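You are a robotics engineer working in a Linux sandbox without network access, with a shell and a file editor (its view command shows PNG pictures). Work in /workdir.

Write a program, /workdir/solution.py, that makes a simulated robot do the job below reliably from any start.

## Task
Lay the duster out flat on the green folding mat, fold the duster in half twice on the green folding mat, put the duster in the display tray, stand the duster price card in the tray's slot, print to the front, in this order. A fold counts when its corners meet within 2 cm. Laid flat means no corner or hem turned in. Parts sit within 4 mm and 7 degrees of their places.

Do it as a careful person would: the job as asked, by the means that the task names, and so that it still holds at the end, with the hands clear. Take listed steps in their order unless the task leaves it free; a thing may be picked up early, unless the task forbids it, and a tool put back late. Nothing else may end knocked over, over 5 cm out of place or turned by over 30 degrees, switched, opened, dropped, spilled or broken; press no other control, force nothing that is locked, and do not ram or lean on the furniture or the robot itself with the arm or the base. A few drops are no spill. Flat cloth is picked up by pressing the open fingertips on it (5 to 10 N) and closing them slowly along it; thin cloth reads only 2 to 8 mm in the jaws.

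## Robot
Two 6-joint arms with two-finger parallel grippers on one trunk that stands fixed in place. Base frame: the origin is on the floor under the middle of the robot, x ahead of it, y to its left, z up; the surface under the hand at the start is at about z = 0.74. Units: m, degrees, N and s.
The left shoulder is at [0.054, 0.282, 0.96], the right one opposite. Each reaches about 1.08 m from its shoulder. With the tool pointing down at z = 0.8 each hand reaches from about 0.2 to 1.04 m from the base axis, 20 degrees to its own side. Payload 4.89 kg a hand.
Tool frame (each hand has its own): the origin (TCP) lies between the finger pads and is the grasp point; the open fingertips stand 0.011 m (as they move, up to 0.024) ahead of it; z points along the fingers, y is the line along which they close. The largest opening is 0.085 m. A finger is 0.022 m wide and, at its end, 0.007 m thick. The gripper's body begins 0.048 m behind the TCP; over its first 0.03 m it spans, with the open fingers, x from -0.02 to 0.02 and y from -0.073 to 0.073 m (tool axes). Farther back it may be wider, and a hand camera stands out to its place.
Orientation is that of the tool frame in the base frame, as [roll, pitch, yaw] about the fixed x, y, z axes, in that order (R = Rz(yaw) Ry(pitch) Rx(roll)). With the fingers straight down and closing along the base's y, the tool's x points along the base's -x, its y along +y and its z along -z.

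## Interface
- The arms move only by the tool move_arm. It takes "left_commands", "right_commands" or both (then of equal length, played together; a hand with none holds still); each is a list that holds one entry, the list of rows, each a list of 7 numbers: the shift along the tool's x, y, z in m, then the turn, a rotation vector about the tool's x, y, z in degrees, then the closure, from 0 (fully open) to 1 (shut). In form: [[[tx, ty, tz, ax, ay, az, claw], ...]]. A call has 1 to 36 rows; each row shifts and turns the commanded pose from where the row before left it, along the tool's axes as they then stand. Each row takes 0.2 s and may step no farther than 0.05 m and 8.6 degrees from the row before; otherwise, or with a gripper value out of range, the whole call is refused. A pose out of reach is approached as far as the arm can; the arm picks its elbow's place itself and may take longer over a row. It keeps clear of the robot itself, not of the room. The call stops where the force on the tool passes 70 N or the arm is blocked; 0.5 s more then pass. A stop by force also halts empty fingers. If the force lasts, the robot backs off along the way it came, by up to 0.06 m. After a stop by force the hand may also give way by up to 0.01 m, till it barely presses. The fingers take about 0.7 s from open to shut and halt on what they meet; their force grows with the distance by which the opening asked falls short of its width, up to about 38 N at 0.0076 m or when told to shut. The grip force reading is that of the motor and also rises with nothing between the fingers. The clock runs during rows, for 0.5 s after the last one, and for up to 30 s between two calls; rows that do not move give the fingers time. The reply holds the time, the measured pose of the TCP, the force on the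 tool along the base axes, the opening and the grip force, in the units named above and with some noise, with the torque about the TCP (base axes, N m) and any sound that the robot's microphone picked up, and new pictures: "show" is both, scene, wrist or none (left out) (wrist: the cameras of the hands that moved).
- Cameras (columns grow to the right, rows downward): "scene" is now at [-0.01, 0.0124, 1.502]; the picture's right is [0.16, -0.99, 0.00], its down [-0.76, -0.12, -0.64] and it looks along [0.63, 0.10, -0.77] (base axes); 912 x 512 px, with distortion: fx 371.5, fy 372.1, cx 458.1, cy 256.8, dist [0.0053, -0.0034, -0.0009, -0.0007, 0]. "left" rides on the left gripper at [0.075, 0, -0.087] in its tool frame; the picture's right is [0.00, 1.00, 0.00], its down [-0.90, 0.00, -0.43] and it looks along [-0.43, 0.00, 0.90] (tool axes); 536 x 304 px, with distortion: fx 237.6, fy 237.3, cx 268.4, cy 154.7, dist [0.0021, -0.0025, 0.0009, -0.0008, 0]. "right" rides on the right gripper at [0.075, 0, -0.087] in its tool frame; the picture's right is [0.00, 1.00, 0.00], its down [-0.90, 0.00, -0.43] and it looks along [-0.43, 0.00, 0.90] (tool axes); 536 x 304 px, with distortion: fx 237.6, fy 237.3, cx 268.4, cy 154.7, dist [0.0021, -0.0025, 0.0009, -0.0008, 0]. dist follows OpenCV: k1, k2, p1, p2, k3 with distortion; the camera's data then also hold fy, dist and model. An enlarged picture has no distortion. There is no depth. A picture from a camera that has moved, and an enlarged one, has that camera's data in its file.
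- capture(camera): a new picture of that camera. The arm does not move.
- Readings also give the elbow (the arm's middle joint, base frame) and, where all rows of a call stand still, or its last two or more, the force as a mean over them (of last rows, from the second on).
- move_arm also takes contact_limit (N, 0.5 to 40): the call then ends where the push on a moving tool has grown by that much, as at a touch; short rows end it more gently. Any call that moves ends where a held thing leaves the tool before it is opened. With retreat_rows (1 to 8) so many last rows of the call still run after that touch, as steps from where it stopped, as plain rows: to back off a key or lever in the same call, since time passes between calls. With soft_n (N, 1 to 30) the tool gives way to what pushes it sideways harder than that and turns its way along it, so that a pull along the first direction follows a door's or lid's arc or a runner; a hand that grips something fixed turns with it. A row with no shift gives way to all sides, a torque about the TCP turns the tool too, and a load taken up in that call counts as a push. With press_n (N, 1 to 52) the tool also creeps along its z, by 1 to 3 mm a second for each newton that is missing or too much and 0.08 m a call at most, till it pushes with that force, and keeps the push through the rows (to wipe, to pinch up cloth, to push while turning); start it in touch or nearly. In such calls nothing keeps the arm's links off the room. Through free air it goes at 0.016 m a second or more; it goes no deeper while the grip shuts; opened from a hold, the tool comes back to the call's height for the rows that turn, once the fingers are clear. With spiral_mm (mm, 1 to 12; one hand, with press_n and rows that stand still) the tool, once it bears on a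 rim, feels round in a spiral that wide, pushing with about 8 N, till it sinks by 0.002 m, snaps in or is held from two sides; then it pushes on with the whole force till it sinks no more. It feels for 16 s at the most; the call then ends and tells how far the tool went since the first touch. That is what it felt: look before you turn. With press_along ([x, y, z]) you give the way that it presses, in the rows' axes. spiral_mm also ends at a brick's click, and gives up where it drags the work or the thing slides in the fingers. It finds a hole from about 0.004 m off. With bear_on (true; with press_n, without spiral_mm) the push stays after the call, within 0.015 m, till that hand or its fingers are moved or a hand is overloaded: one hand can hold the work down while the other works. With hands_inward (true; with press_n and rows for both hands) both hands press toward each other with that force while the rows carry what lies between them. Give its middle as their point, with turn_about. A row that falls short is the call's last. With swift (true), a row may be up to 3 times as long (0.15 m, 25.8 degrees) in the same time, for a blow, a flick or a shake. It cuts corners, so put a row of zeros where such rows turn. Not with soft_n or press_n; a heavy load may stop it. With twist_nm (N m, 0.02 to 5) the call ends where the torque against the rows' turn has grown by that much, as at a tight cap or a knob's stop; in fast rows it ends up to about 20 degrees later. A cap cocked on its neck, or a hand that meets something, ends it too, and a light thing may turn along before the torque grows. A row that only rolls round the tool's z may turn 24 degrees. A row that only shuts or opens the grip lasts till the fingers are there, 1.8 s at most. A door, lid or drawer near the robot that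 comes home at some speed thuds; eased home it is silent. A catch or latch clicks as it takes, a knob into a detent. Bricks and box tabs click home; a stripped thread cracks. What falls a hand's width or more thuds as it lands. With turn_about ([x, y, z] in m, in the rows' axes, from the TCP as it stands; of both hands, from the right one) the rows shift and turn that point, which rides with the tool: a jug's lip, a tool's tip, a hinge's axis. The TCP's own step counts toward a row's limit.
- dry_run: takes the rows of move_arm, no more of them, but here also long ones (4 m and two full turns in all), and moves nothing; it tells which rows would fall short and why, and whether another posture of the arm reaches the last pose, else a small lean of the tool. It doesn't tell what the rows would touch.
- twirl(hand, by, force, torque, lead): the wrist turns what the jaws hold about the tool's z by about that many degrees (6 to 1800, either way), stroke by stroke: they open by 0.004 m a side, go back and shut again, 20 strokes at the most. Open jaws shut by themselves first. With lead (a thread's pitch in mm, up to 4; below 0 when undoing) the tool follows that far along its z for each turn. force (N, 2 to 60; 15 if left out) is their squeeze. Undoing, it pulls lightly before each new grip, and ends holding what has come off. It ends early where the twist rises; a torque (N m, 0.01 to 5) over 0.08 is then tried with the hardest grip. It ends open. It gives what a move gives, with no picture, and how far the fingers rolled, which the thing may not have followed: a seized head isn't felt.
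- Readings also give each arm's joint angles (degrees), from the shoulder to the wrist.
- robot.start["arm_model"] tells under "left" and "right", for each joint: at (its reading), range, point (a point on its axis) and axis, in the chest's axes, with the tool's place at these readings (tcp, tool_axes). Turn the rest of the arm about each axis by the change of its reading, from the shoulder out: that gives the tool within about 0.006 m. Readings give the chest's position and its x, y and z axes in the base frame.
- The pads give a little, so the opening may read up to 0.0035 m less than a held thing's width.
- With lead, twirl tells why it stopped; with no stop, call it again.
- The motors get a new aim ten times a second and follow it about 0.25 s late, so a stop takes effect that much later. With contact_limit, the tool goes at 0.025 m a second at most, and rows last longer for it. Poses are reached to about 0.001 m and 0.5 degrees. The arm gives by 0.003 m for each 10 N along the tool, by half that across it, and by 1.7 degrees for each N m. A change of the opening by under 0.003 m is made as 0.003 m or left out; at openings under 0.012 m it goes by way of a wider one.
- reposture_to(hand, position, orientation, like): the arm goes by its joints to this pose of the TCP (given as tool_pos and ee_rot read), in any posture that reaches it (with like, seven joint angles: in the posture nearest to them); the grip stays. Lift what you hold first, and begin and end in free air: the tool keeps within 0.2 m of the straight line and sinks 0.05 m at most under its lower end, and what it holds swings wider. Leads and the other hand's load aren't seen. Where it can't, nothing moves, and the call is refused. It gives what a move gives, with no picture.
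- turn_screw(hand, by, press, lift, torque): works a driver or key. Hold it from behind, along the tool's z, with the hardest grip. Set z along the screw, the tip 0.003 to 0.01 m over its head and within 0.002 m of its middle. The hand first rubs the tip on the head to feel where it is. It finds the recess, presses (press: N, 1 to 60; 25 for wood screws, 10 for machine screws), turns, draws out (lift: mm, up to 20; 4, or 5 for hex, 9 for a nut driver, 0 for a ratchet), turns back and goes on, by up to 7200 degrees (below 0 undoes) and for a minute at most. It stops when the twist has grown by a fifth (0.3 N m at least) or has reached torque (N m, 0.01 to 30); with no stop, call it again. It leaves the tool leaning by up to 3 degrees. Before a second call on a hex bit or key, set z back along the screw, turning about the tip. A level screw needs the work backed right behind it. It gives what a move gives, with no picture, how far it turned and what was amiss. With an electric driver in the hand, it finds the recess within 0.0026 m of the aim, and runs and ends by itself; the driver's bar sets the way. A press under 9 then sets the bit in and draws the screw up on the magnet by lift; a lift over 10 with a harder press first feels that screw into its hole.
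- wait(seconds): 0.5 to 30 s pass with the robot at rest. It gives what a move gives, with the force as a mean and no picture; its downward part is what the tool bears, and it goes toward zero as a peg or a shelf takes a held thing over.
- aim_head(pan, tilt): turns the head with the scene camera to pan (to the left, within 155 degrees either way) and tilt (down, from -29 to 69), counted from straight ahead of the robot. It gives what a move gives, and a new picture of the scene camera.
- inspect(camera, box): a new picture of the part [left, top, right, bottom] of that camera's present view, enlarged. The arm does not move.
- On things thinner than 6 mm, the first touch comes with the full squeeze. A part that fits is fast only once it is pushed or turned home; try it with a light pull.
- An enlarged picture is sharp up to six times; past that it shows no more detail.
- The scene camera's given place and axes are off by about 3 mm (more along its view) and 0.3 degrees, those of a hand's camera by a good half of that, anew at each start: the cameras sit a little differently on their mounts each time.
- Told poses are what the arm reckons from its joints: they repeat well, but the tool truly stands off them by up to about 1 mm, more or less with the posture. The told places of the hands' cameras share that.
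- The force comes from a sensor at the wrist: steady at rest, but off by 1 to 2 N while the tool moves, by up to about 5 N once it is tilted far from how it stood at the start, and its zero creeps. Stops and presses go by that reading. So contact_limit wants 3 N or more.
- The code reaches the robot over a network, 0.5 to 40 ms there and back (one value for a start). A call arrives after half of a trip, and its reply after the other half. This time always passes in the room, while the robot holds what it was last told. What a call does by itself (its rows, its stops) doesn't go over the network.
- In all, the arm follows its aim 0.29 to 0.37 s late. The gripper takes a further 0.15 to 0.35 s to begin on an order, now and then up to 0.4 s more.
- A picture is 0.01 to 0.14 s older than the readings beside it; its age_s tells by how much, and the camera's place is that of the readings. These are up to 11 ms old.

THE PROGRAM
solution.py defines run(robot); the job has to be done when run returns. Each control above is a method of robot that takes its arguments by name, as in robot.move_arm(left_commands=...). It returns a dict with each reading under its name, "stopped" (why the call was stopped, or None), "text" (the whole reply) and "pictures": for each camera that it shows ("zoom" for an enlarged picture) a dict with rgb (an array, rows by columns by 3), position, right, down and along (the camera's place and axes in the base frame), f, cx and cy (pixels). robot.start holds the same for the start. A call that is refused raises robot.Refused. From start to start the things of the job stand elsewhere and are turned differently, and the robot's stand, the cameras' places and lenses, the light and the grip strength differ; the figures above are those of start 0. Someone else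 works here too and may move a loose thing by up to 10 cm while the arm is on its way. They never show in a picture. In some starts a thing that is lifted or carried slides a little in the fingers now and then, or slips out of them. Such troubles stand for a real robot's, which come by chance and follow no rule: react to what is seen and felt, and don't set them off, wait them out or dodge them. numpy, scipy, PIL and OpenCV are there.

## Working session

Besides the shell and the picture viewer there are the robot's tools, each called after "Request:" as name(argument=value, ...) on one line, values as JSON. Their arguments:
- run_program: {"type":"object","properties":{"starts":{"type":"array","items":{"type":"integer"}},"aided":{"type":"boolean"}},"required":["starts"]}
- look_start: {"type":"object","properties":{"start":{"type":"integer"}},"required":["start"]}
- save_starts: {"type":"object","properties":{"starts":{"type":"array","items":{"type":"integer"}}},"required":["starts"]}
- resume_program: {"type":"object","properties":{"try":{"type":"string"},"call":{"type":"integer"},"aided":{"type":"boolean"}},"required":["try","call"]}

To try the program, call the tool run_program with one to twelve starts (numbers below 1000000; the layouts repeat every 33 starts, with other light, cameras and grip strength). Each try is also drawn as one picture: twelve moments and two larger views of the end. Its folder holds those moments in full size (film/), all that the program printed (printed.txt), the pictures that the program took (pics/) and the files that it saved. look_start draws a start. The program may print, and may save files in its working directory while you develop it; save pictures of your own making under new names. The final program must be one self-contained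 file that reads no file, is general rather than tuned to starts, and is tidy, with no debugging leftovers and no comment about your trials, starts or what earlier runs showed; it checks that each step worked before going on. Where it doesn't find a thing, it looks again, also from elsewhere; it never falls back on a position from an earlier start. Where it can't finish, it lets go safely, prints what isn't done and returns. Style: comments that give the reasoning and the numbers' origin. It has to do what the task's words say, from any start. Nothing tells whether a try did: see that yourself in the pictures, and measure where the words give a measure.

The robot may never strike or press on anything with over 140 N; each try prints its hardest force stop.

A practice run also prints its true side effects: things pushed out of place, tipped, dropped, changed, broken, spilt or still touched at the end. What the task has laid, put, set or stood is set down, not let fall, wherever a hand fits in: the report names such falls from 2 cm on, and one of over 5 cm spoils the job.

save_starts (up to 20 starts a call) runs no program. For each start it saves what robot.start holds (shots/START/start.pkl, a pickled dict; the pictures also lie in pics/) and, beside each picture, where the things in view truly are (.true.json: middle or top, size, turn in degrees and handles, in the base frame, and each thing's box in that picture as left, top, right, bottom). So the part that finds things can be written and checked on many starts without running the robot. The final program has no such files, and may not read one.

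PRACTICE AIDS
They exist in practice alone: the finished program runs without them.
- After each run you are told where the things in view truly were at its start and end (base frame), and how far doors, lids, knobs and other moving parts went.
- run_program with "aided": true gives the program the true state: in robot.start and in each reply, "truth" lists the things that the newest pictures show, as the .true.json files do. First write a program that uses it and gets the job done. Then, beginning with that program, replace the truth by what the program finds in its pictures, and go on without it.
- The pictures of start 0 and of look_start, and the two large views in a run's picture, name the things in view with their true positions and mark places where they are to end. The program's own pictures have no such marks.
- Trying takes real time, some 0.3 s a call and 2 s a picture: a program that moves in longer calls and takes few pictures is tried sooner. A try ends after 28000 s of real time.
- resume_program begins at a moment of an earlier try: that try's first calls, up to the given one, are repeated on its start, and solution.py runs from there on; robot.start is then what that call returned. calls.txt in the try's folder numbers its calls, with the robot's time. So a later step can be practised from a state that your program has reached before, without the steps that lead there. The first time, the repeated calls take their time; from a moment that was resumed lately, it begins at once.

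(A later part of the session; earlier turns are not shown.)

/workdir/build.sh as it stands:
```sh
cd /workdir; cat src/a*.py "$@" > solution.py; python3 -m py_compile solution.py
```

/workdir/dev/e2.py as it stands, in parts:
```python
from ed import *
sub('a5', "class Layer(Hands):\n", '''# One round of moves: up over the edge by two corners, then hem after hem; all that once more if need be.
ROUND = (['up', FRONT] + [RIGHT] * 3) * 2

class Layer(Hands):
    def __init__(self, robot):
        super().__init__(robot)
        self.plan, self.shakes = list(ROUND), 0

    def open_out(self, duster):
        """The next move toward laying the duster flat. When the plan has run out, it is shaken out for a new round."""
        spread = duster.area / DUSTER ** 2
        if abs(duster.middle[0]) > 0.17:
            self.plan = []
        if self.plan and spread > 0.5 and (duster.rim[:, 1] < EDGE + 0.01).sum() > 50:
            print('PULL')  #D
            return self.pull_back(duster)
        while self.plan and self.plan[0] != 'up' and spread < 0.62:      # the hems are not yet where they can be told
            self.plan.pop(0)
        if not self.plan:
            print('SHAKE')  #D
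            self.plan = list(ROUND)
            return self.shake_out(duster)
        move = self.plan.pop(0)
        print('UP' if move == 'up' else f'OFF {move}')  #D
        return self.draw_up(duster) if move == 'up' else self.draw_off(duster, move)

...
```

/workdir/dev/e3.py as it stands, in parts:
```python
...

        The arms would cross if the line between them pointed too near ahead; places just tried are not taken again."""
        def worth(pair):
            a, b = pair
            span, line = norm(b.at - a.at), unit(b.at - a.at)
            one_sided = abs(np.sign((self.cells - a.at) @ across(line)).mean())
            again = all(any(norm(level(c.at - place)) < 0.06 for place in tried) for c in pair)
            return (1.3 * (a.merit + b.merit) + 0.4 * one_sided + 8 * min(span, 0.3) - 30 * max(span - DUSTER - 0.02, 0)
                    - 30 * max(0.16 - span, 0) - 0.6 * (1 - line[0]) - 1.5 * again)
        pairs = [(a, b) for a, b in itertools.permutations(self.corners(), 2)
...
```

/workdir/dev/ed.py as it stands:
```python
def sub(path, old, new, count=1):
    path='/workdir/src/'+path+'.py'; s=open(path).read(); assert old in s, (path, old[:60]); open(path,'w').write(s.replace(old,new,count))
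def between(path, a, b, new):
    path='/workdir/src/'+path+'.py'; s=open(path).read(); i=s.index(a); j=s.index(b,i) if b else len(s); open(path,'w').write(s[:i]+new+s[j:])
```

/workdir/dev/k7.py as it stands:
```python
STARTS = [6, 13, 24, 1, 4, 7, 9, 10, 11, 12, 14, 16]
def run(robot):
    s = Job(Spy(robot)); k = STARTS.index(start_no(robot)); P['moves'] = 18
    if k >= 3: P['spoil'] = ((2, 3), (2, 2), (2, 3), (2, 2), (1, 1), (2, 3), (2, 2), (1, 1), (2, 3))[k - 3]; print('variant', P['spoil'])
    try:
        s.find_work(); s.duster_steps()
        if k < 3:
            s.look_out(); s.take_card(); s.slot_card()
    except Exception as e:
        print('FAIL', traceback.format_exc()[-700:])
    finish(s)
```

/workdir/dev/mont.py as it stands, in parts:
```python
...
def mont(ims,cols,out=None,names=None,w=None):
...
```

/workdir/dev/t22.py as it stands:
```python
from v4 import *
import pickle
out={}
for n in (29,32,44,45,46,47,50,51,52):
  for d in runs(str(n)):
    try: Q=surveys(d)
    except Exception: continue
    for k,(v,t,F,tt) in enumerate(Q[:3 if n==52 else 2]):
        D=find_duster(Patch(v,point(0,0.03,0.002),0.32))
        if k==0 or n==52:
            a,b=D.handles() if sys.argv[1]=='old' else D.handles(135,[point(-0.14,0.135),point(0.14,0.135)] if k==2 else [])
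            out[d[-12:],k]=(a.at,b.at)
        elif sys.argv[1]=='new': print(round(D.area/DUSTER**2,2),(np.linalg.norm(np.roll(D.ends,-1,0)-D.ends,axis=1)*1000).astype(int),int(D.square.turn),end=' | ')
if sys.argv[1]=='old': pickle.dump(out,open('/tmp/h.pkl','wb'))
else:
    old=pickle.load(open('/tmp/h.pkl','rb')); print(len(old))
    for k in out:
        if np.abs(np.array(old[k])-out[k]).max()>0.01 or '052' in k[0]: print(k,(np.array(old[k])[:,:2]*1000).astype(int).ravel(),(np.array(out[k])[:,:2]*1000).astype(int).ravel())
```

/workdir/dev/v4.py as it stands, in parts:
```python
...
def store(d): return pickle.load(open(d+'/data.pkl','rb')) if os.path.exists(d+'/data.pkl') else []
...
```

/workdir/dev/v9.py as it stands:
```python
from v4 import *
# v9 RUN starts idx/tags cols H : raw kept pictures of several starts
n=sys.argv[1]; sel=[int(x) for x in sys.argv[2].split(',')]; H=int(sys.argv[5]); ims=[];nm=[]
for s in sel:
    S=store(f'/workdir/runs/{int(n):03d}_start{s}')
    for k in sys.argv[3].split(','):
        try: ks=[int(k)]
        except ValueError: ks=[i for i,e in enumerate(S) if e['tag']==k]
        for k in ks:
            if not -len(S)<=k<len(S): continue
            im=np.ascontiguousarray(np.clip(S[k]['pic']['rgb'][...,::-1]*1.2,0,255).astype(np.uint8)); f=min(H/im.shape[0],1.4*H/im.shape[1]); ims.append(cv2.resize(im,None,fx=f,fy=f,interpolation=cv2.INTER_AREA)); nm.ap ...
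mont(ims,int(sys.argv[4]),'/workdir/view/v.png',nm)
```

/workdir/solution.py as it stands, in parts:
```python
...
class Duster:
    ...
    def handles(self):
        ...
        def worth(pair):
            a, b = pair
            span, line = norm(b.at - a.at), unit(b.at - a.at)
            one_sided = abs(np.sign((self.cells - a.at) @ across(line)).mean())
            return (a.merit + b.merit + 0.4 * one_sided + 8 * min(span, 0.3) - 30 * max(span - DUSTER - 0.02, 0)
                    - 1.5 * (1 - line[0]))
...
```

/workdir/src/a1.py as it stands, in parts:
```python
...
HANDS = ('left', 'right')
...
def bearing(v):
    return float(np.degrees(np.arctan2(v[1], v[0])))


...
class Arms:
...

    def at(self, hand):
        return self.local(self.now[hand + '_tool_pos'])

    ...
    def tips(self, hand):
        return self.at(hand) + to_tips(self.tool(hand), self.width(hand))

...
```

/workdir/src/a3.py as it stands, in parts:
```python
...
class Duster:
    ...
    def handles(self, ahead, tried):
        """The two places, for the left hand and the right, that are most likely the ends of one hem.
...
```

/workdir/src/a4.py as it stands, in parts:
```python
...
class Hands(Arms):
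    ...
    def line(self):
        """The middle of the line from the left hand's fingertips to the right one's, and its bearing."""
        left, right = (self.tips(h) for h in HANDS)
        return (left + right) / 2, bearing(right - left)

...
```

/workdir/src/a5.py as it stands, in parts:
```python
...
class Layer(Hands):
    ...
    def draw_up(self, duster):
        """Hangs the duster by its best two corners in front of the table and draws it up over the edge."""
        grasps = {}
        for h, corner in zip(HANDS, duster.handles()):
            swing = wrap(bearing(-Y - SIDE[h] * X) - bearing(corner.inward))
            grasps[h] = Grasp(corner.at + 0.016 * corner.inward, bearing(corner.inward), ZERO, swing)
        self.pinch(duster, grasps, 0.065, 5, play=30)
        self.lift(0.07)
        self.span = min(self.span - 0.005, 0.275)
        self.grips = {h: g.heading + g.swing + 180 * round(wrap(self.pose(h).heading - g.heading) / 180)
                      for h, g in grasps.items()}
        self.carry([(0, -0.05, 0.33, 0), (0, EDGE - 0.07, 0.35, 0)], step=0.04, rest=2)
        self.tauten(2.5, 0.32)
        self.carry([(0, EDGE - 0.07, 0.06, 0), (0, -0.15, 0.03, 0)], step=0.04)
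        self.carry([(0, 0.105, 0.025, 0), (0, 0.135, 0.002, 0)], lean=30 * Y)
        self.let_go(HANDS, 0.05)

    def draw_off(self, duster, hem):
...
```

```bash
cd /workdir/dev; cat > e4.py <<'E'
from ed import *
sub('a3', "(1.3 * (a.merit + b.merit) + 0.4", "(a.merit + b.merit + 0.4")
sub('a3', "- 0.6 * (1 - line[0]) - 1.5 * again)", "- (0.4 if tried else 1.5) * (1 - line[0]) - 1.5 * again)")
sub('a3', "The arms would cross if the line between them pointed too near ahead; places just tried are not taken again.", "The arms would cross if the line between them pointed too near ahead. At first a pair that needs little\n        turning is preferred; later any will do, except the one just tried.")
sub('a5', "duster.handles()):", "duster.handles(self.ahead(), self.tried)):")
sub('a5', "(0, 0.135, 0.002, 0)], lean=30 * Y)\n", "(0, 0.135, 0.002, 0)], lean=30 * Y)\n        self.tried = [self.tips(h) for h in HANDS]\n")
sub('a5', "self.plan, self.shakes = list(ROUND), 0", "self.plan, self.tried, self.shakes = list(ROUND), [], 0")
sub('a5', "* 3) * 2", "* 3) * 4")
sub('a5', "then hem after hem; all that once more if need be", "then hem after hem; four times over if need be")
sub('a5', "spread < 0.62", "spread < 0.66")
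sub('a1', "    def at(self, hand):", '''    def ahead(self):
        return bearing(X @ self.frame)

    def at(self, hand):''')
E
python3 e4.py; python3 t22.py new | tr -s ' ' | tail -n +2 | grep -v 052_; cd ..; sed -i "s/P\['moves'\] = 18/P['moves'] = 20/" dev/k7.py; sh build.sh dev/log.py dev/k7.py
```

```text
('/029_start13', 0) [-86 246 134 74] [-77 -7 134 74]
('/032_start13', 0) [-87 247 132 75] [-77 -5 132 75]
```

Request:
run_program(starts=[6,13,24,1,4,7,9,10,11,12,14,16], aided=true)

```text
start 6: the program ran to its end; ended at 721 s after 354 calls; force stops 0; side effects: none; picture: runs/053_start6/film.png
truly, at the start (base frame, m): duster middle [0.755, 0.097, 0.759], its own corners [[0.742, 0.19, 0.743], [0.664, 0.1, 0.743], [0.69, -0.025, 0.743], [0.857, 0.095, 0.743]], 40% lying open; green folding mat top [0.741, 0.171, 0.742], turned -135.0 degrees; tray top [0.462, -0.03, 0.744], turned -135.0 degrees; duster price card middle [0.722, -0.192, 0.782], turned -155.0 degrees; travel bottle middle [0.858, 0.457, 0.793], turned -163.0 degrees; travel bottle middle [0.9, 0.521, 0.793], turned -150.0 degrees; price ticket middle [0.946, 0.412, 0.808], turned -135.0 degrees; display tray middle [0.466, -0.035, 0.765], turned -135.0 degrees; card stand middle [0.722, -0.193, 0.752], turned -155.0 degrees; travel bottle middle [0.964, 0.564, 0.793], turned -95.0 degrees; price ticket middle [1.007, 0.473, 0.808], turned -135.0 degrees
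truly, at the end (base frame, m): duster middle [0.638, 0.151, 0.747], its own corners [[0.74, 0.159, 0.756], [0.733, 0.149, 0.743], [0.749, 0.152, 0.744], [0.748, 0.15, 0.748]], 27% lying open; green folding mat top [0.741, 0.171, 0.742], turned -135.0 degrees; tray top [0.462, -0.03, 0.744], turned -135.0 degrees; duster price card middle [0.722, -0.192, 0.782], turned -155.0 degrees; display tray middle [0.466, -0.035, 0.765], turned -135.0 degrees; travel bottle middle [0.858, 0.457, 0.793], turned -163.0 degrees; price ticket middle [0.946, 0.412, 0.808], turned -135.0 degrees; travel bottle middle [0.9, 0.521, 0.793], turned -150.0 degrees; card stand middle [0.722, -0.193, 0.752], turned -155.0 degrees; price ticket middle [1.007, 0.473, 0.808], turned -135.0 degrees; travel bottle middle [0.964, 0.564, 0.793], turned -95.0 degrees

start 13: the program ran to its end; ended at 848 s after 392 calls; force stops 0; side effects: none; picture: runs/053_start13/film.png
truly, at the start (base frame, m): duster middle [0.862, 0.154, 0.758], its own corners [[0.874, 0.239, 0.743], [0.773, 0.191, 0.759], [0.733, 0.058, 0.743], [1.007, 0.105, 0.741]], 38% lying open; green folding mat top [0.776, 0.206, 0.742], turned -135.0 degrees; tray top [0.497, 0.005, 0.744], turned -135.0 degrees; duster price card middle [0.662, -0.179, 0.782], turned -158.0 degrees; card stand middle [0.662, -0.18, 0.752], turned -158.0 degrees; travel bottle middle [0.893, 0.493, 0.793], turned -163.0 degrees; display tray middle [0.502, 0.001, 0.765], turned -135.0 degrees; price ticket middle [0.981, 0.447, 0.808], turned -135.0 degrees; travel bottle middle [0.936, 0.556, 0.793], turned -150.0 degrees; price ticket middle [1.042, 0.508, 0.808], turned -135.0 degrees
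truly, at the end (base frame, m): duster middle [0.492, 0.015, 0.748], its own corners [[0.597, 0.013, 0.746], [0.596, 0.008, 0.751], [0.598, 0.011, 0.752], [0.595, 0.017, 0.745]], 27% lying open; green folding mat top [0.776, 0.206, 0.742], turned -135.0 degrees; tray top [0.497, 0.005, 0.744], turned -135.0 degrees; duster price card middle [0.662, -0.179, 0.782], turned -158.0 degrees; display tray middle [0.502, 0.001, 0.765], turned -135.0 degrees; card stand middle [0.662, -0.18, 0.752], turned -158.0 degrees

start 24: the program ran to its end; ended at 273 s after 138 calls; force stops 0; side effects: none; picture: runs/053_start24/film.png
truly, at the start (base frame, m): duster middle [0.816, 0.239, 0.76], its own corners [[0.807, 0.324, 0.743], [0.731, 0.218, 0.767], [0.722, 0.14, 0.743], [0.934, 0.246, 0.743]], 37% lying open; green folding mat top [0.741, 0.242, 0.742], turned -135.0 degrees; tray top [0.462, 0.04, 0.744], turned -135.0 degrees; duster price card middle [0.706, -0.113, 0.782], turned -113.0 degrees; display tray middle [0.466, 0.036, 0.765], turned -135.0 degrees; card stand middle [0.707, -0.114, 0.752], turned -113.0 degrees; travel bottle middle [0.858, 0.528, 0.793], turned -163.0 degrees; price ticket middle [0.946, 0.483, 0.808], turned -135.0 degrees; travel bottle middle [0.9, 0.592, 0.793], turned -150.0 degrees
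truly, at the end (base frame, m): duster middle [0.454, 0.05, 0.748], its own corners [[0.561, 0.052, 0.747], [0.559, 0.048, 0.749], [0.558, 0.049, 0.751], [0.553, 0.054, 0.745]], 27% lying open; green folding mat top [0.741, 0.242, 0.742], turned -135.0 degrees; tray top [0.462, 0.04, 0.744], turned -135.0 degrees; duster price card middle [0.545, -0.042, 0.808], turned -135.0 degrees; display tray middle [0.466, 0.036, 0.765], turned -135.0 degrees; card stand middle [0.707, -0.114, 0.752], turned -113.0 degrees

start 1: the program ran to its end; ended at 745 s after 322 calls; force stops 0; side effects: none; picture: runs/053_start1/film.png
truly, at the start (base frame, m): duster middle [0.764, 0.121, 0.76], its own corners [[0.751, 0.203, 0.743], [0.676, 0.111, 0.743], [0.725, -0.034, 0.743], [0.89, 0.171, 0.743]], 40% lying open; green folding mat top [0.741, 0.171, 0.742], turned -135.0 degrees; tray top [0.462, -0.03, 0.744], turned -135.0 degrees; duster price card middle [0.617, -0.2, 0.782], turned -162.0 degrees; card stand middle [0.618, -0.201, 0.752], turned -162.0 degrees; travel bottle middle [0.858, 0.457, 0.793], turned -163.0 degrees; display tray middle [0.466, -0.035, 0.765], turned -135.0 degrees; price ticket middle [0.946, 0.412, 0.808], turned -135.0 degrees; travel bottle middle [0.9, 0.521, 0.793], turned -150.0 degrees
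truly, at the end (base frame, m): duster middle [0.799, 0.113, 0.754], its own corners [[0.902, 0.206, 0.747], [0.719, 0.053, 0.743], [0.656, 0.102, 0.743], [0.893, 0.207, 0.753]], 33% lying open; green folding mat top [0.741, 0.171, 0.742], turned -135.0 degrees; tray top [0.462, -0.03, 0.744], turned -135.0 degrees; price ticket middle [0.946, 0.412, 0.808], turned -135.0 degrees; display tray middle [0.466, -0.035, 0.765], turned -135.0 degrees; travel bottle middle [0.858, 0.457, 0.793], turned -163.0 degrees; counter rack middle [1.137, 0.525, 0.79], turned -135.0 degrees

start 4: the program ran to its end; ended at 536 s after 258 calls; force stops 0; side effects: none; picture: runs/053_start4/film.png
truly, at the start (base frame, m): duster middle [0.746, 0.137, 0.761], its own corners [[0.751, 0.217, 0.744], [0.653, 0.128, 0.759], [0.66, 0.037, 0.743], [0.793, 0.139, 0.772]], 36% lying open; green folding mat top [0.741, 0.171, 0.742], turned -135.0 degrees; tray top [0.462, -0.03, 0.744], turned -135.0 degrees; duster price card middle [0.693, -0.192, 0.782], turned -100.0 degrees; display tray middle [0.466, -0.035, 0.765], turned -135.0 degrees; travel bottle middle [0.858, 0.457, 0.793], turned -163.0 degrees; card stand middle [0.694, -0.192, 0.752], turned -100.0 degrees; travel bottle middle [0.9, 0.521, 0.793], turned -150.0 degrees; price ticket middle [0.946, 0.412, 0.808], turned -135.0 degrees
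truly, at the end (base frame, m): duster middle [0.739, 0.174, 0.743], its own corners [[0.515, 0.174, 0.743], [0.743, 0.396, 0.746], [0.961, 0.168, 0.743], [0.743, -0.047, 0.743]], 100% lying open; green folding mat top [0.741, 0.171, 0.742], turned -135.0 degrees; tray top [0.462, -0.03, 0.744], turned -135.0 degrees; duster price card middle [0.693, -0.192, 0.782], turned -100.0 degrees; display tray middle [0.466, -0.035, 0.765], turned -135.0 degrees

start 7: the program ran to its end; ended at 414 s after 189 calls; force stops 0; side effects: none; picture: runs/053_start7/film.png
truly, at the start (base frame, m): duster middle [0.889, 0.183, 0.762], its own corners [[0.894, 0.261, 0.743], [0.796, 0.173, 0.747], [0.814, 0.096, 0.743], [1.024, 0.197, 0.743]], 36% lying open; green folding mat top [0.776, 0.206, 0.742], turned -135.0 degrees; tray top [0.497, 0.005, 0.744], turned -135.0 degrees; duster price card middle [0.801, -0.122, 0.782], turned -144.0 degrees; display tray middle [0.502, 0.001, 0.765], turned -135.0 degrees; card stand middle [0.801, -0.122, 0.752], turned -144.0 degrees; travel bottle middle [0.893, 0.493, 0.793], turned -163.0 degrees
truly, at the end (base frame, m): duster middle [0.774, 0.214, 0.743], its own corners [[0.784, 0.437, 0.743], [0.987, 0.203, 0.765], [0.772, -0.012, 0.743], [0.556, 0.223, 0.746]], 100% lying open; green folding mat top [0.776, 0.206, 0.742], turned -135.0 degrees; tray top [0.497, 0.005, 0.744], turned -135.0 degrees; duster price card middle [0.801, -0.122, 0.782], turned -144.0 degrees; display tray middle [0.501, 0.001, 0.765], turned -135.0 degrees

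start 9: the program ran to its end; ended at 397 s after 189 calls; force stops 0; side effects: none; picture: runs/053_start9/film.png
truly, at the start (base frame, m): duster middle [0.786, 0.053, 0.762], its own corners [[0.772, 0.133, 0.743], [0.695, 0.051, 0.743], [0.746, -0.084, 0.743], [0.783, 0.116, 0.786]], 31% lying open; green folding mat top [0.741, 0.171, 0.742], turned -135.0 degrees; tray top [0.462, -0.03, 0.744], turned -135.0 degrees; duster price card middle [0.704, -0.18, 0.782], turned -134.0 degrees; card stand middle [0.705, -0.181, 0.752], turned -134.0 degrees; display tray middle [0.466, -0.035, 0.765], turned -135.0 degrees; travel bottle middle [0.858, 0.457, 0.793], turned -163.0 degrees; price ticket middle [0.946, 0.412, 0.808], turned -135.0 degrees
truly, at the end (base frame, m): duster middle [0.736, 0.173, 0.743], its own corners [[0.959, 0.171, 0.746], [0.734, 0.397, 0.743], [0.515, 0.169, 0.746], [0.743, -0.05, 0.743]], 100% lying open; green folding mat top [0.741, 0.171, 0.742], turned -135.0 degrees; tray top [0.462, -0.03, 0.744], turned -135.0 degrees; duster price card middle [0.704, -0.18, 0.782], turned -134.0 degrees; display tray middle [0.466, -0.035, 0.765], turned -135.0 degrees

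start 10: the program ran to its end; ended at 327 s after 156 calls; force stops 0; side effects: none; picture: runs/053_start10/film.png
truly, at the start (base frame, m): duster middle [0.812, 0.047, 0.76], its own corners [[0.79, 0.128, 0.743], [0.717, 0.027, 0.768], [0.735, -0.073, 0.743], [0.92, 0.047, 0.741]], 40% lying open; green folding mat top [0.741, 0.171, 0.742], turned -135.0 degrees; tray top [0.462, -0.03, 0.744], turned -135.0 degrees; duster price card middle [0.578, -0.171, 0.782], turned -136.0 degrees; travel bottle middle [0.858, 0.457, 0.793], turned -163.0 degrees; card stand middle [0.579, -0.171, 0.752], turned -136.0 degrees; price ticket middle [0.946, 0.412, 0.808], turned -135.0 degrees; travel bottle middle [0.9, 0.521, 0.793], turned -150.0 degrees; price ticket middle [1.007, 0.473, 0.808], turned -135.0 degrees; travel bottle middle [0.964, 0.564, 0.793], turned -95.0 degrees; display tray middle [0.466, -0.035, 0.765], turned -135.0 degrees
truly, at the end (base frame, m): duster middle [0.732, 0.175, 0.743], its own corners [[0.721, 0.4, 0.743], [0.955, 0.185, 0.746], [0.744, -0.051, 0.746], [0.511, 0.165, 0.745]], 100% lying open; green folding mat top [0.741, 0.171, 0.742], turned -135.0 degrees; tray top [0.462, -0.03, 0.744], turned -135.0 degrees; duster price card middle [0.578, -0.171, 0.782], turned -136.0 degrees; display tray middle [0.466, -0.035, 0.765], turned -135.0 degrees; card stand middle [0.579, -0.171, 0.752], turned -136.0 degrees

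start 11: the program ran to its end; ended at 706 s after 321 calls; force stops 0; side effects: none; picture: runs/053_start11/film.png
truly, at the start (base frame, m): duster middle [0.807, 0.164, 0.76], its own corners [[0.794, 0.245, 0.743], [0.729, 0.166, 0.778], [0.714, 0.036, 0.749], [0.913, 0.167, 0.743]], 32% lying open; green folding mat top [0.741, 0.171, 0.742], turned -135.0 degrees; tray top [0.462, -0.03, 0.744], turned -135.0 degrees; duster price card middle [0.619, -0.175, 0.782], turned -123.0 degrees; card stand middle [0.62, -0.176, 0.752], turned -123.0 degrees; display tray middle [0.466, -0.035, 0.765], turned -135.0 degrees; travel bottle middle [0.858, 0.457, 0.793], turned -163.0 degrees
truly, at the end (base frame, m): duster middle [0.752, 0.09, 0.75], its own corners [[0.955, 0.176, 0.749], [0.681, 0.066, 0.743], [0.678, 0.073, 0.746], [0.654, 0.24, 0.743]], 51% lying open; green folding mat top [0.741, 0.171, 0.742], turned -135.0 degrees; tray top [0.462, -0.03, 0.744], turned -135.0 degrees; duster price card middle [0.619, -0.175, 0.782], turned -123.0 degrees; card stand middle [0.62, -0.176, 0.752], turned -123.0 degrees; display tray middle [0.466, -0.035, 0.765], turned -135.0 degrees; travel bottle middle [0.858, 0.457, 0.793], turned -163.0 degrees; price ticket middle [0.946, 0.412, 0.808], turned -135.0 degrees; travel bottle middle [0.9, 0.521, 0.793], turned -150.0 degrees

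start 12: the program ran to its end; ended at 376 s after 173 calls; force stops 0; side effects: none; picture: runs/053_start12/film.png
truly, at the start (base frame, m): duster middle [0.821, 0.101, 0.761], its own corners [[0.837, 0.181, 0.743], [0.735, 0.122, 0.743], [0.738, -0.026, 0.743], [0.965, 0.127, 0.743]], 38% lying open; green folding mat top [0.741, 0.171, 0.742], turned -135.0 degrees; tray top [0.462, -0.03, 0.744], turned -135.0 degrees; duster price card middle [0.636, -0.174, 0.782], turned -129.0 degrees; card stand middle [0.637, -0.175, 0.752], turned -129.0 degrees; display tray middle [0.466, -0.035, 0.765], turned -135.0 degrees; travel bottle middle [0.858, 0.457, 0.793], turned -163.0 degrees; price ticket middle [0.946, 0.412, 0.808], turned -135.0 degrees
truly, at the end (base frame, m): duster middle [0.735, 0.177, 0.743], its own corners [[0.739, 0.398, 0.745], [0.955, 0.168, 0.754], [0.736, -0.045, 0.743], [0.515, 0.181, 0.743]], 100% lying open; green folding mat top [0.741, 0.171, 0.742], turned -135.0 degrees; tray top [0.462, -0.03, 0.744], turned -135.0 degrees; duster price card middle [0.636, -0.174, 0.782], turned -129.0 degrees; display tray middle [0.466, -0.035, 0.765], turned -135.0 degrees

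start 14: the program ran to its end; ended at 753 s after 352 calls; force stops 0; side effects: none; picture: runs/053_start14/film.png
truly, at the start (base frame, m): duster middle [0.83, 0.109, 0.758], its own corners [[0.806, 0.205, 0.743], [0.742, 0.121, 0.753], [0.815, -0.063, 0.741], [0.942, 0.173, 0.747]], 41% lying open; green folding mat top [0.741, 0.171, 0.742], turned -135.0 degrees; tray top [0.462, -0.03, 0.744], turned -135.0 degrees; duster price card middle [0.636, -0.192, 0.782], turned -113.0 degrees; card stand middle [0.637, -0.192, 0.752], turned -113.0 degrees; display tray middle [0.466, -0.035, 0.765], turned -135.0 degrees; travel bottle middle [0.858, 0.457, 0.793], turned -163.0 degrees
truly, at the end (base frame, m): duster middle [0.742, 0.107, 0.762], its own corners [[0.72, 0.167, 0.743], [0.728, 0.013, 0.745], [0.707, 0.1, 0.743], [0.81, 0.173, 0.743]], 28% lying open; green folding mat top [0.741, 0.171, 0.742], turned -135.0 degrees; tray top [0.462, -0.03, 0.744], turned -135.0 degrees; duster price card middle [0.636, -0.192, 0.782], turned -113.0 degrees; card stand middle [0.637, -0.192, 0.752], turned -113.0 degrees; display tray middle [0.466, -0.035, 0.765], turned -135.0 degrees

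start 16: the program ran to its end; ended at 779 s after 363 calls; force stops 1, the hardest at 70 N; side effects: none; picture: runs/053_start16/film.png
truly, at the start (base frame, m): duster middle [0.847, 0.173, 0.76], its own corners [[0.857, 0.248, 0.746], [0.759, 0.187, 0.743], [0.755, 0.061, 0.743], [0.996, 0.182, 0.741]], 37% lying open; green folding mat top [0.741, 0.242, 0.742], turned -135.0 degrees; tray top [0.462, 0.04, 0.744], turned -135.0 degrees; duster price card middle [0.583, -0.11, 0.782], turned -131.0 degrees; card stand middle [0.584, -0.111, 0.752], turned -131.0 degrees; display tray middle [0.466, 0.036, 0.765], turned -135.0 degrees; travel bottle middle [0.858, 0.528, 0.793], turned -163.0 degrees
truly, at the end (base frame, m): duster middle [0.736, 0.215, 0.748], its own corners [[0.921, 0.226, 0.759], [0.742, 0.076, 0.743], [0.619, 0.268, 0.744], [0.703, 0.405, 0.743]], 55% lying open; green folding mat top [0.741, 0.242, 0.742], turned -135.0 degrees; tray top [0.462, 0.04, 0.744], turned -135.0 degrees; card stand middle [0.584, -0.111, 0.752], turned -131.0 degrees; display tray middle [0.466, 0.036, 0.765], turned -135.0 degrees; travel bottle middle [0.858, 0.528, 0.793], turned -163.0 degrees; counter rack middle [1.137, 0.595, 0.79], turned -135.0 degrees
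```

```bash
cd /workdir; python3 dev/sm.py 53
```

```text
1: variant(2,3) 0:N/0.38 UP 1:N/0.84 OFF0 2:N/0.75 PULL 3:0/0.98 STEP0 4:1/0.5[3,7] STEP1 5:1/0.5[3,8] !the duster slipped from the fingers! 6:N/0.18<52> SHAKE 7:N/0.25 UP !the duster no longer lies where it was se! 8:N/0.25 UP !the duster no longer lies where it was se! 9:N/0.25 SHAKE 10:N/0.27 UP 11:N/0.29 UP !the duster slipped from the fingers! 12:N/0.64 PULL 13:N/0.94 OFF0 14:N/0.79 PULL 15:0/1.0 STEP0 16:1/0.5[6,6] STEP1 17:1/0.5[3,8] 18:2/0.25<17> STEP2again 19:2/0.26<16> SPOIL SHAKE 20:N/0.29[39,86] UP 21:N/0.25[28,97] UP !the duster is not folded in the tray! END t 744.8 real 3162

4: variant(2,2) 0:N/0.33 UP 1:N/0.74 OFF0 2:N/0.77 PULL 3:0/0.98 STEP0 4:1/0.5[3,7] STEP1 5:1/0.49[3,8] 6:2/0.26<11> SPOIL SHAKE 7:N/0.23 UP 8:N/0.31 UP 9:N/0.41 UP !the duster no longer lies where it was se! 10:N/0.41 UP !the duster no longer lies where it was se! 11:N/0.41 SHAKE 12:N/0.38 UP 13:N/0.52 UP 14:N/0.75 OFF0 15:N/0.78 PULL 16:0/0.99 END t 535.3 real 2199

6: 0:N/0.38 UP 1:N/0.76 OFF0 2:N/0.72 PULL 3:N/0.9 OFF1 4:N/0.86 PULL 5:0/1.0 STEP0 6:1/0.5[2,4] STEP1 7:1/0.5[2,5] 8:1/0.5[4,8] 9:2/0.25<7> STEP2again !the duster slipped from the fingers! 10:2/0.25<9> STEP2 !the duster slipped from the fingers! 11:2/0.26<18> STEP2 !the duster slipped from the fingers! 12:2/0.26<19> SHAKE 13:N/0.26[31,31] UP 14:N/0.36[29,102] UP 15:N/0.46 UP 16:N/0.7 OFF0 17:N/0.74 PULL 18:N/0.94 OFF1 19:N/0.81 PULL 20:0/0.99 STEP0 21:1/0.5[2,6] STEP1 22:1/0.5[5,6] !the duster is not folded in the tray! END t 720.8 real 2980

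7: variant(2,3) 0:N/0.33 UP 1:N/0.83 OFF0 2:N/0.79 PULL 3:0/0.97 STEP0 4:1/0.49[3,6] STEP1 5:1/0.49[6,9] 6:2/0.26<18> STEP2 7:none<13> TRAY:2/0.25<13> SPOIL SHAKE 8:N/0.29 UP 9:N/0.53 UP 10:N/0.73 OFF0 11:N/0.82 PULL 12:0/0.98 END t 413.3 real 1936

9: variant(2,2) 0:N/0.31[48,112] UP 1:N/0.84 OFF0 2:N/0.82 PULL 3:N/0.98 OFF1 4:N/0.83 PULL 5:0/1.02 STEP0 6:1/0.52[5,12] STEP1 7:1/0.51[4,13] 8:2/0.25<14> SPOIL SHAKE 9:N/0.27[67,80,165,179] UP 10:N/0.76 OFF0 11:N/0.85 PULL 12:0/1.0 END t 397.0 real 1670

10: variant(1,1) 0:N/0.37 UP 1:N/0.76 OFF0 2:N/0.79 PULL 3:0/0.99 STEP0 4:1/0.5[6,12] SPOIL SHAKE 5:N/0.19[40,146,156,26] UP 6:N/0.29[35,35] UP 7:N/0.85 OFF0 8:N/0.82 PULL 9:0/1.0 END t 327.0 real 1437

11: variant(2,3) 0:N/0.32 UP 1:N/0.79 OFF0 2:N/0.72 PULL 3:N/0.89 OFF1 4:N/0.81 PULL 5:0/1.0 STEP0 6:1/0.5[4,6] STEP1 7:1/0.5[4,9] 8:2/0.26<16> STEP2again 9:2/0.26<11> SPOIL SHAKE 10:N/0.28[68,39,184,189] UP !the duster no longer lies where it was se! 11:N/0.28[68,39,184,189] UP !the duster no longer lies where it was se! 12:N/0.28[68,39,184,189] SHAKE 13:N/0.25 UP 14:N/0.34 UP 15:N/0.22 UP 16:N/0.34 UP 17:N/0.34 SHAKE 18:N/0.24[174,36,68,197] UP 19:N/0.5[8,169] UP !the duster no longer lies where it was se! 20:N/0.5[8,169] UP !the duster no longer lies where it was se! !the duster is not folded in the tray! END t 706.0 real 3239

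12: variant(2,2) 0:N/0.34 UP 1:N/0.87 OFF0 2:N/0.8 PULL 3:0/0.99 STEP0 4:1/0.5[3,5] STEP1 5:1/0.5[8,9] 6:2/0.26<12> SPOIL SHAKE 7:N/0.31 UP 8:N/0.36 UP 9:N/0.74 OFF0 10:N/0.77 PULL 11:0/0.98 END t 375.4 real 1650

13: 0:N/0.38 UP 1:N/0.41 UP 2:N/0.41 UP 3:N/0.37 UP 4:N/0.27 SHAKE 5:N/0.18 UP 6:N/0.27 UP 7:N/0.74 OFF0 8:N/0.76 PULL 9:0/0.98 STEP0 10:1/0.51[7,7] STEP1 11:1/0.5[4,8] 12:1/0.5[3,8] 13:N/0.29<42> SHAKE 14:N/0.33[27,105] UP 15:N/0.35[63,161] UP 16:N/0.86 OFF0 17:N/0.81 PULL 18:0/1.0 STEP0 19:1/0.5[2,3] STEP1 20:1/0.5[1,3] 21:1/0.5[3,6] 22:2/0.26<16> STEP2again 23:2/0.26<11> STEP2 !the duster is not folded in the tray! END t 847.5 real 3696

14: variant(1,1) 0:N/0.37 UP 1:N/0.91 OFF0 2:N/0.82 PULL 3:0/1.01 STEP0 4:1/0.51[10,12] SPOIL SHAKE 5:N/0.32[40,42] UP !a hand did not get down to the duster! 6:N/0.3[36,55] UP 7:N/0.43 UP 8:N/0.52 UP !the duster slipped from the fingers! 9:N/0.22[42,82] SHAKE 10:N/0.21 UP 11:N/0.27 UP 12:N/0.32 UP !the duster no longer lies where it was se! 13:N/0.32 UP !the duster no longer lies where it was se! 14:N/0.32 SHAKE 15:N/0.2 UP 16:N/0.31 UP 17:N/0.3 UP 18:N/0.4 UP 19:N/0.5 SHAKE !the duster is not folded in the tray! END t 753.4 real 3303

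16: variant(2,3) 0:N/0.34 UP !a hand did not get down to the duster! 1:N/0.34 UP !a hand did not get down to the duster! 2:N/0.34 SHAKE 3:N/0.25 UP 4:N/0.45 UP 5:N/0.51 UP 6:N/0.31 UP 7:N/0.34 SHAKE 8:N/0.27 UP 9:N/0.43 UP 10:N/0.51 UP !the hands could not follow their way! 11:N/0.2[49,75,109,74] UP 12:N/0.28 SHAKE 13:N/0.23 UP 14:N/0.25 UP !the hands could not follow their way! 15:N/0.39 UP 16:N/0.62 UP 17:N/0.65 SHAKE 18:N/0.33 UP 19:N/0.44 UP !the duster is not folded in the tray! END t 779.0 real 3365

24: 0:N/0.37 UP 1:N/0.87 OFF0 2:N/0.81 PULL 3:0/1.0 STEP0 4:1/0.5[2,18] STEP1 5:1/0.5[6,22] 6:2/0.26<11> STEP2 7:N/0.04<9> TRAY:2/0.26<9> tap [ -0.656  0.038 -17.797] END t 273.2 real 1282
```

```bash
cd /workdir; for s in 6; do echo == $s; awk '/STEP 1/{f=1} /SHAKE/{if(f)exit} f' runs/053_start$s/log.txt | grep -v offset | cut -c1-200; done; for s in 1 13; do echo == $s; awk '/STEP 1/{f=1} /SHAKE/{if(f)exit} f' runs/053_start$s/log.txt | grep -v offset| cut -c1-200; done; echo == 16; head -12 runs/053_start16/log.txt | cut -c1-220; grep -h -E 'REACH|MISS|MOVE' runs/053_start{16,14,11,4,1}/log.txt | cut -c1-170 | sort | uniq -c | sort -rn | head -20; grep -h -B2 'no longer' runs/053_*/log.txt | grep offset | tr '\n' ' '
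```

```text
== 6
STEP 1 
  bare 0.001 0
SURVEY 36 call 104 t 208.0 folds 1 area 0.5 at [107 -20] 0.0 sides [154 316 155 309] bows [3 2 4 3] | open 0.5 top 9 true [  2 312   5 307]
  bare 0.006 0
SURVEY 40 call 112 t 221.1 folds 1 area 0.5 at [107 -19] -1.0 sides [155 316 155 309] bows [3 1 4 2] | open 0.5 top 15 true [  4 312   8 303]
  bare 0.014 0
 stance ('left', 180, array([30., -0.]))
 squeeze [0.0048]
 squeeze [0.0051]
 taut 0.2 0.135:1.1
SURVEY 47 call 134 t 269.4 folds 2 area 0.25 at [ 84 -65] 3.0 sides [156 158 156 153] bows [4 5 3 3] | open 0.28 top 17 true [4 6 7 5] GAP 7 [3 0 1] [0 3 3] [-4 -1  3] [ 2 -2  6]
  gap 0.009
STEP 2 again
 stance ('left', 181, array([13., 32.])) ('right', -179, array([-15.,  32.]))
 squeeze [0.0144, 0.0045] [ 1.131 -6.647  5.6  ] [-1.344 -2.758  4.3  ]
  MOVE stopped in row 1 (left hand): the held thing left the tool; the commanded pose is now the 
Setback: the duster slipped from the fingers
SURVEY 52 call 144 t 286.1 folds 2 area 0.25 at [ 86 -59] 4.0 sides [155 157 156 153] bows [4 3 4 3] | open 0.28 top 19 true [9 5 8 4] GAP 9 [ 2 -4  1] [1 5 3] [-3  2  3] [ 0 -4  5]
  gap 0.0094
STEP 2 
 stance ('left', 181, array([13., 32.])) ('right', -179, array([-15.,  32.]))
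 squeeze [0.0, 0.0048] [ 0.424 -3.677  3.3  ] [-0.495 -1.768  4.3  ]
 squeeze [0.0, 0.0048] [ 0.283 -2.97   1.3  ] [ 0.636 -1.202  3.9  ]
Setback: the duster slipped from the fingers
SURVEY 57 call 157 t 310.1 folds 2 area 0.26 at [ 88 -49] 6.0 sides [155 156 155 156] bows [8 3 3 4] | open 0.27 top 19 true [18  7 11  8] GAP 18 [ 2 -9  1] [4 8 1] [-2  6  5] [-4 -5  5]
  gap 0.0085
STEP 2 
 stance ('left', 182, array([13., 33.])) ('right', -178, array([-15.,  31.]))
 squeeze [0.0, 0.0048] [-0.   -2.97  0.6 ] [-0.071 -1.626  3.3  ]
 squeeze [0.0, 0.0048] [-0.354 -4.313  2.1  ] [ 0.636 -0.919  3.4  ]
Setback: the duster slipped from the fingers
SURVEY 62 call 170 t 332.8 folds 2 area 0.26 at [ 85 -43] 9.0 sides [157 156 154 155] bows [9 6 4 3] | open 0.28 top 22 true [19  9 11 11] GAP 19 [  5 -10   1] [ 3 10  1] [-4  5  4] [-5 -5  4]
  gap 0.0085
== 1
STEP 1 
  bare 0.0 0
SURVEY 27 call 72 t 149.3 folds 1 area 0.5 at [105 -19] 0.0 sides [154 316 155 307] bows [6 2 3 4] | open 0.52 top 16 true [308   8 303   3]
  bare 0.014 0
 stance ('left', 180, array([30.,  0.]))
 squeeze [0.0072]
 squeeze [0.006]
  MOVE stopped in row 3 (left hand): the held thing left the tool; the commanded pose is now the 
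 taut -0.3 0.140:0.0 0.150:-0.0
Setback: the duster slipped from the fingers
SURVEY 33 call 96 t 213.9 folds None area 0.18 at [ 73 106] 34.0 sides [153  87 165 118] bows [ 7 12 17  4] | open 0.18 top 55 true [19 16 52 24] GAP 52 [-8 -8  1] [-2 11  1] [ 5 25  1] [  6 -28   1]
== 13
STEP 1 
  bare 0.002 0
SURVEY 56 call 201 t 424.7 folds 1 area 0.5 at [107 -17] 0.0 sides [155 317 155 314] bows [3 1 2 3] | open 0.51 top 11 true [310   8 312   4]
  bare 0.008 0
SURVEY 60 call 209 t 437.2 folds 1 area 0.5 at [107 -18] 0.0 sides [156 317 156 313] bows [3 1 2 2] | open 0.51 top 16 true [307   8 312   3]
  bare 0.013 0
 stance ('left', 181, array([30.,  0.]))
 squeeze [0.0043]
 squeeze [0.0]
 squeeze [0.0015]
 taut -0.1 0.129:0.5
SURVEY 67 call 234 t 494.3 folds None area 0.29 at [ 69 -51] 18.0 sides [154 178 158 153] bows [ 5 33  3  4] | open 0.3 top 25 true [30 16 40  6] GAP 42 [18  0  1] [-24   0   1] [16  5  3] [-10  -5   
== 16
variant (2, 3)
mat (array([ 0.007, -0.015,  0.   ]), 0.0)
SURVEY 4 call 5 t 3.4 folds None area 0.34 at [-23 156] 35.0 sides [211 161 131 214] bows [29 11 30 30] | open 0.37 top 64 true [115 126 270 154]
UP
 stance ('left', 176, array([-19.,   1.])) ('right', 173, array([0., 0.]))
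  REACH left  row 10 (row 10: the arm would meet the other arm; short by 0.004 m and 1.0 degrees)
  MISS 0.046 ['left', 'right']
  offset [3 5] 0.005
  offset [3 6] 0.002
  REACH right row 1 (row 1: the arm would meet the other arm; short by 0.033 m and 0.0 degrees)
  MISS 0.136 ['left', 'right']
Setback: a hand did not get down to the duster
      2   MOVE stopped in row 1 (left hand): the held thing left the tool; the commanded pose is now the 
      2   MISS 0.136 ['left', 'right']
      1   REACH right row 8 (row 8: the arm would meet the other arm; short by 0.008 m and 1.0 degrees)
      1   REACH right row 2 (row 2: the arm would meet the other arm; short by 0.02 m and 1.0 degrees)
      1   REACH right row 2 (row 2: the arm would meet the other arm; short by 0.008 m and 0.0 degrees)
      1   REACH right row 11 (row 11: the arm would meet the other arm; short by 0.009 m and 0.0 degrees)
      1   REACH right row 1 (row 1: the arm would meet the other arm; short by 0.039 m and 2.0 degrees)
      1   REACH right row 1 (row 1: the arm would meet the other arm; short by 0.038 m and 3.0 degrees)
      1   REACH right row 1 (row 1: the arm would meet the other arm; short by 0.033 m and 0.0 degrees)
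      1   REACH right row 1 (row 1: the arm would meet the other arm; short by 0.032 m and 0.0 degrees)
      1   REACH left  row 7 (row 7: the arm would meet the other arm; short by 0.006 m and 0.0 degrees)
      1   REACH left  row 33 (row 33: the arm would meet the other arm; short by 0.022 m and 0.0 degrees)
      1   REACH left  row 29 (row 29: the arm would meet the other arm; short by 0.031 m and 0.0 degrees)
      1   REACH left  row 10 (row 10: the arm would meet the other arm; short by 0.004 m and 1.0 degrees)
      1   REACH left  row 1 (row 1: the arm would meet the other arm; short by 0.02 m and 0.0 degrees)
      1   REACH left  row 1 (row 1: the arm would meet the other arm; short by 0.017 m and 0.0 degrees)
      1   REACH left  row 1 (row 1: the arm would meet the other arm; short by 0.005 m and 0.0 degrees)
      1   MOVE stopped in row 7 (right hand): the held thing left the tool; the commanded pose is now the
      1   MOVE stopped in row 6 (left hand): the held thing left the tool; the commanded pose is now the 
      1   MOVE stopped in row 3 (left hand): the held thing left the tool; the commanded pose is now the 
  offset [ 1 -4] 0.009   offset [-16 -10] 0.18   offset [ 1 -4] 0.01   offset [-16 -10] 0.179   offset [-6 -2] 0.003   offset [ -8 -16] 0.112   offset [-6 -2] 0.003   offset [ -8 -16] 0.112   offset [-4  0] 0.001   offset [-2 -9] 0.111   offset [-4  0] 0.001   offset [-2 -9] 0.118   offset [ 5 -4] 0.001   offset [  2 -16] 0.179   offset [ 5 -4] 0.0   offset [  2 -16] 0.181   offset [-7 -5] 0.002   offset [ 1 16] 0.133   offset [-7 -5] 0.003   offset [-5 16] 0.148 
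```

```bash
cd /workdir; python3 dev/v9.py 053 6,24,7 'scooped' 4 290; grep -h -A4 'STEP 2' runs/053_*/log.txt | grep -E 'squeeze|offset' | cut -c1-100 | tr '\n' ' '
```

```text
  offset [0 0] 0.001   offset [-3  4] 0.002  squeeze [0.0043, 0.0041] [ 3.465 -8.132  7.8  ] [-0.354 -2.899  4.5  ]   offset [-4  1] 0.001   offset [-7  0] 0.005  squeeze [0.0044, 0.0044] [ 1.131 -2.687  6.3  ] [ 0.849 -6.364  6.8  ]   offset [-4  2] 0.001   offset [-8  3] 0.007  squeeze [0.0071, 0.0065] [ 0.354 -4.172  7.4  ] [-2.899 -2.758  2.3  ]   offset [-2  2] 0.001   offset [-6  2] 0.01  squeeze [0.0071, 0.0043] [ 0.354 -4.596  6.7  ] [-2.899 -4.172  4.5  ]   offset [-1  2] 0.001   offset [-4  2] 0.007  squeeze [0.0076, 0.0036] [ 1.085 -3.599  5.   ] [ 0.932 -1.903  5.4  ]   offset [-1  0] 0.001   offset [-4  1] 0.003  squeeze [0.0144, 0.0045] [ 1.131 -6.647  5.6  ] [-1.344 -2.758  4.3  ]   offset [-1 -1] 0.001   offset [-5  2] 0.005  squeeze [0.0, 0.0048] [ 0.424 -3.677  3.3  ] [-0.495 -1.768  4.3  ]   offset [-1  0] 0.001   offset [-5  2] 0.009  squeeze [0.0, 0.0048] [-0.   -2.97  0.6 ] [-0.071 -1.626  3.3  ]   offset [2 1] 0.001   offset [-2  1] 0.005  squeeze [0.006, 0.0055] [ 0.561 -5.657  5.7  ] [-0.569 -3.676  6.   ] Traceback (most recent call last):
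  File "/workdir/dev/v9.py", line 12, in <module>
    mont(ims,int(sys.argv[4]),'/workdir/view/v.png',nm)
    ~~~~^^^^^^^^^^^^^^^^^^^^^^^^^^^^^^^^^^^^^^^^^^^^^^^
  File "/workdir/dev/mont.py", line 4, in mont
    H=max(i.shape[0] for i in ims);W=max(i.shape[1] for i in ims)
ValueError: max() iterable argument is empty
```

View /workdir/view/v.png

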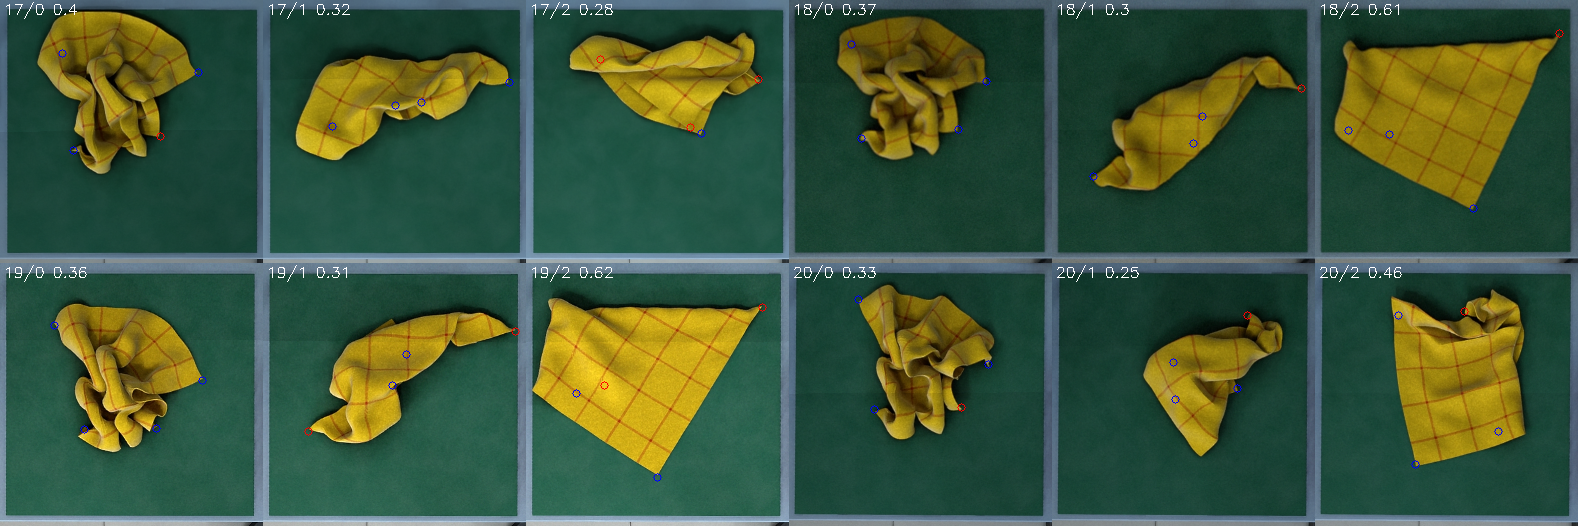

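```bash
cd /workdir; python3 - <<'E'
import sys; sys.path.insert(0,'dev')
from v4 import *
ims=[];nm=[]
def add(s,ks):
    S=store(f'/workdir/runs/053_start{s}')
    for k in ks:
        im=np.ascontiguousarray(np.clip(S[k]['pic']['rgb'][...,::-1]*1.3,0,255).astype(np.uint8)); ims.append(cv2.resize(im,(390,221),interpolation=cv2.INTER_AREA)); nm.append(f"{s}/{k} {S[k]['tag']}")
add(6,(41,43,47,52)); add(1,(27,28,29,26)); add(13,(60,61,62,63))
mont(ims,4,'/workdir/view/v.png',nm)
E
```

```text
(no output)
```

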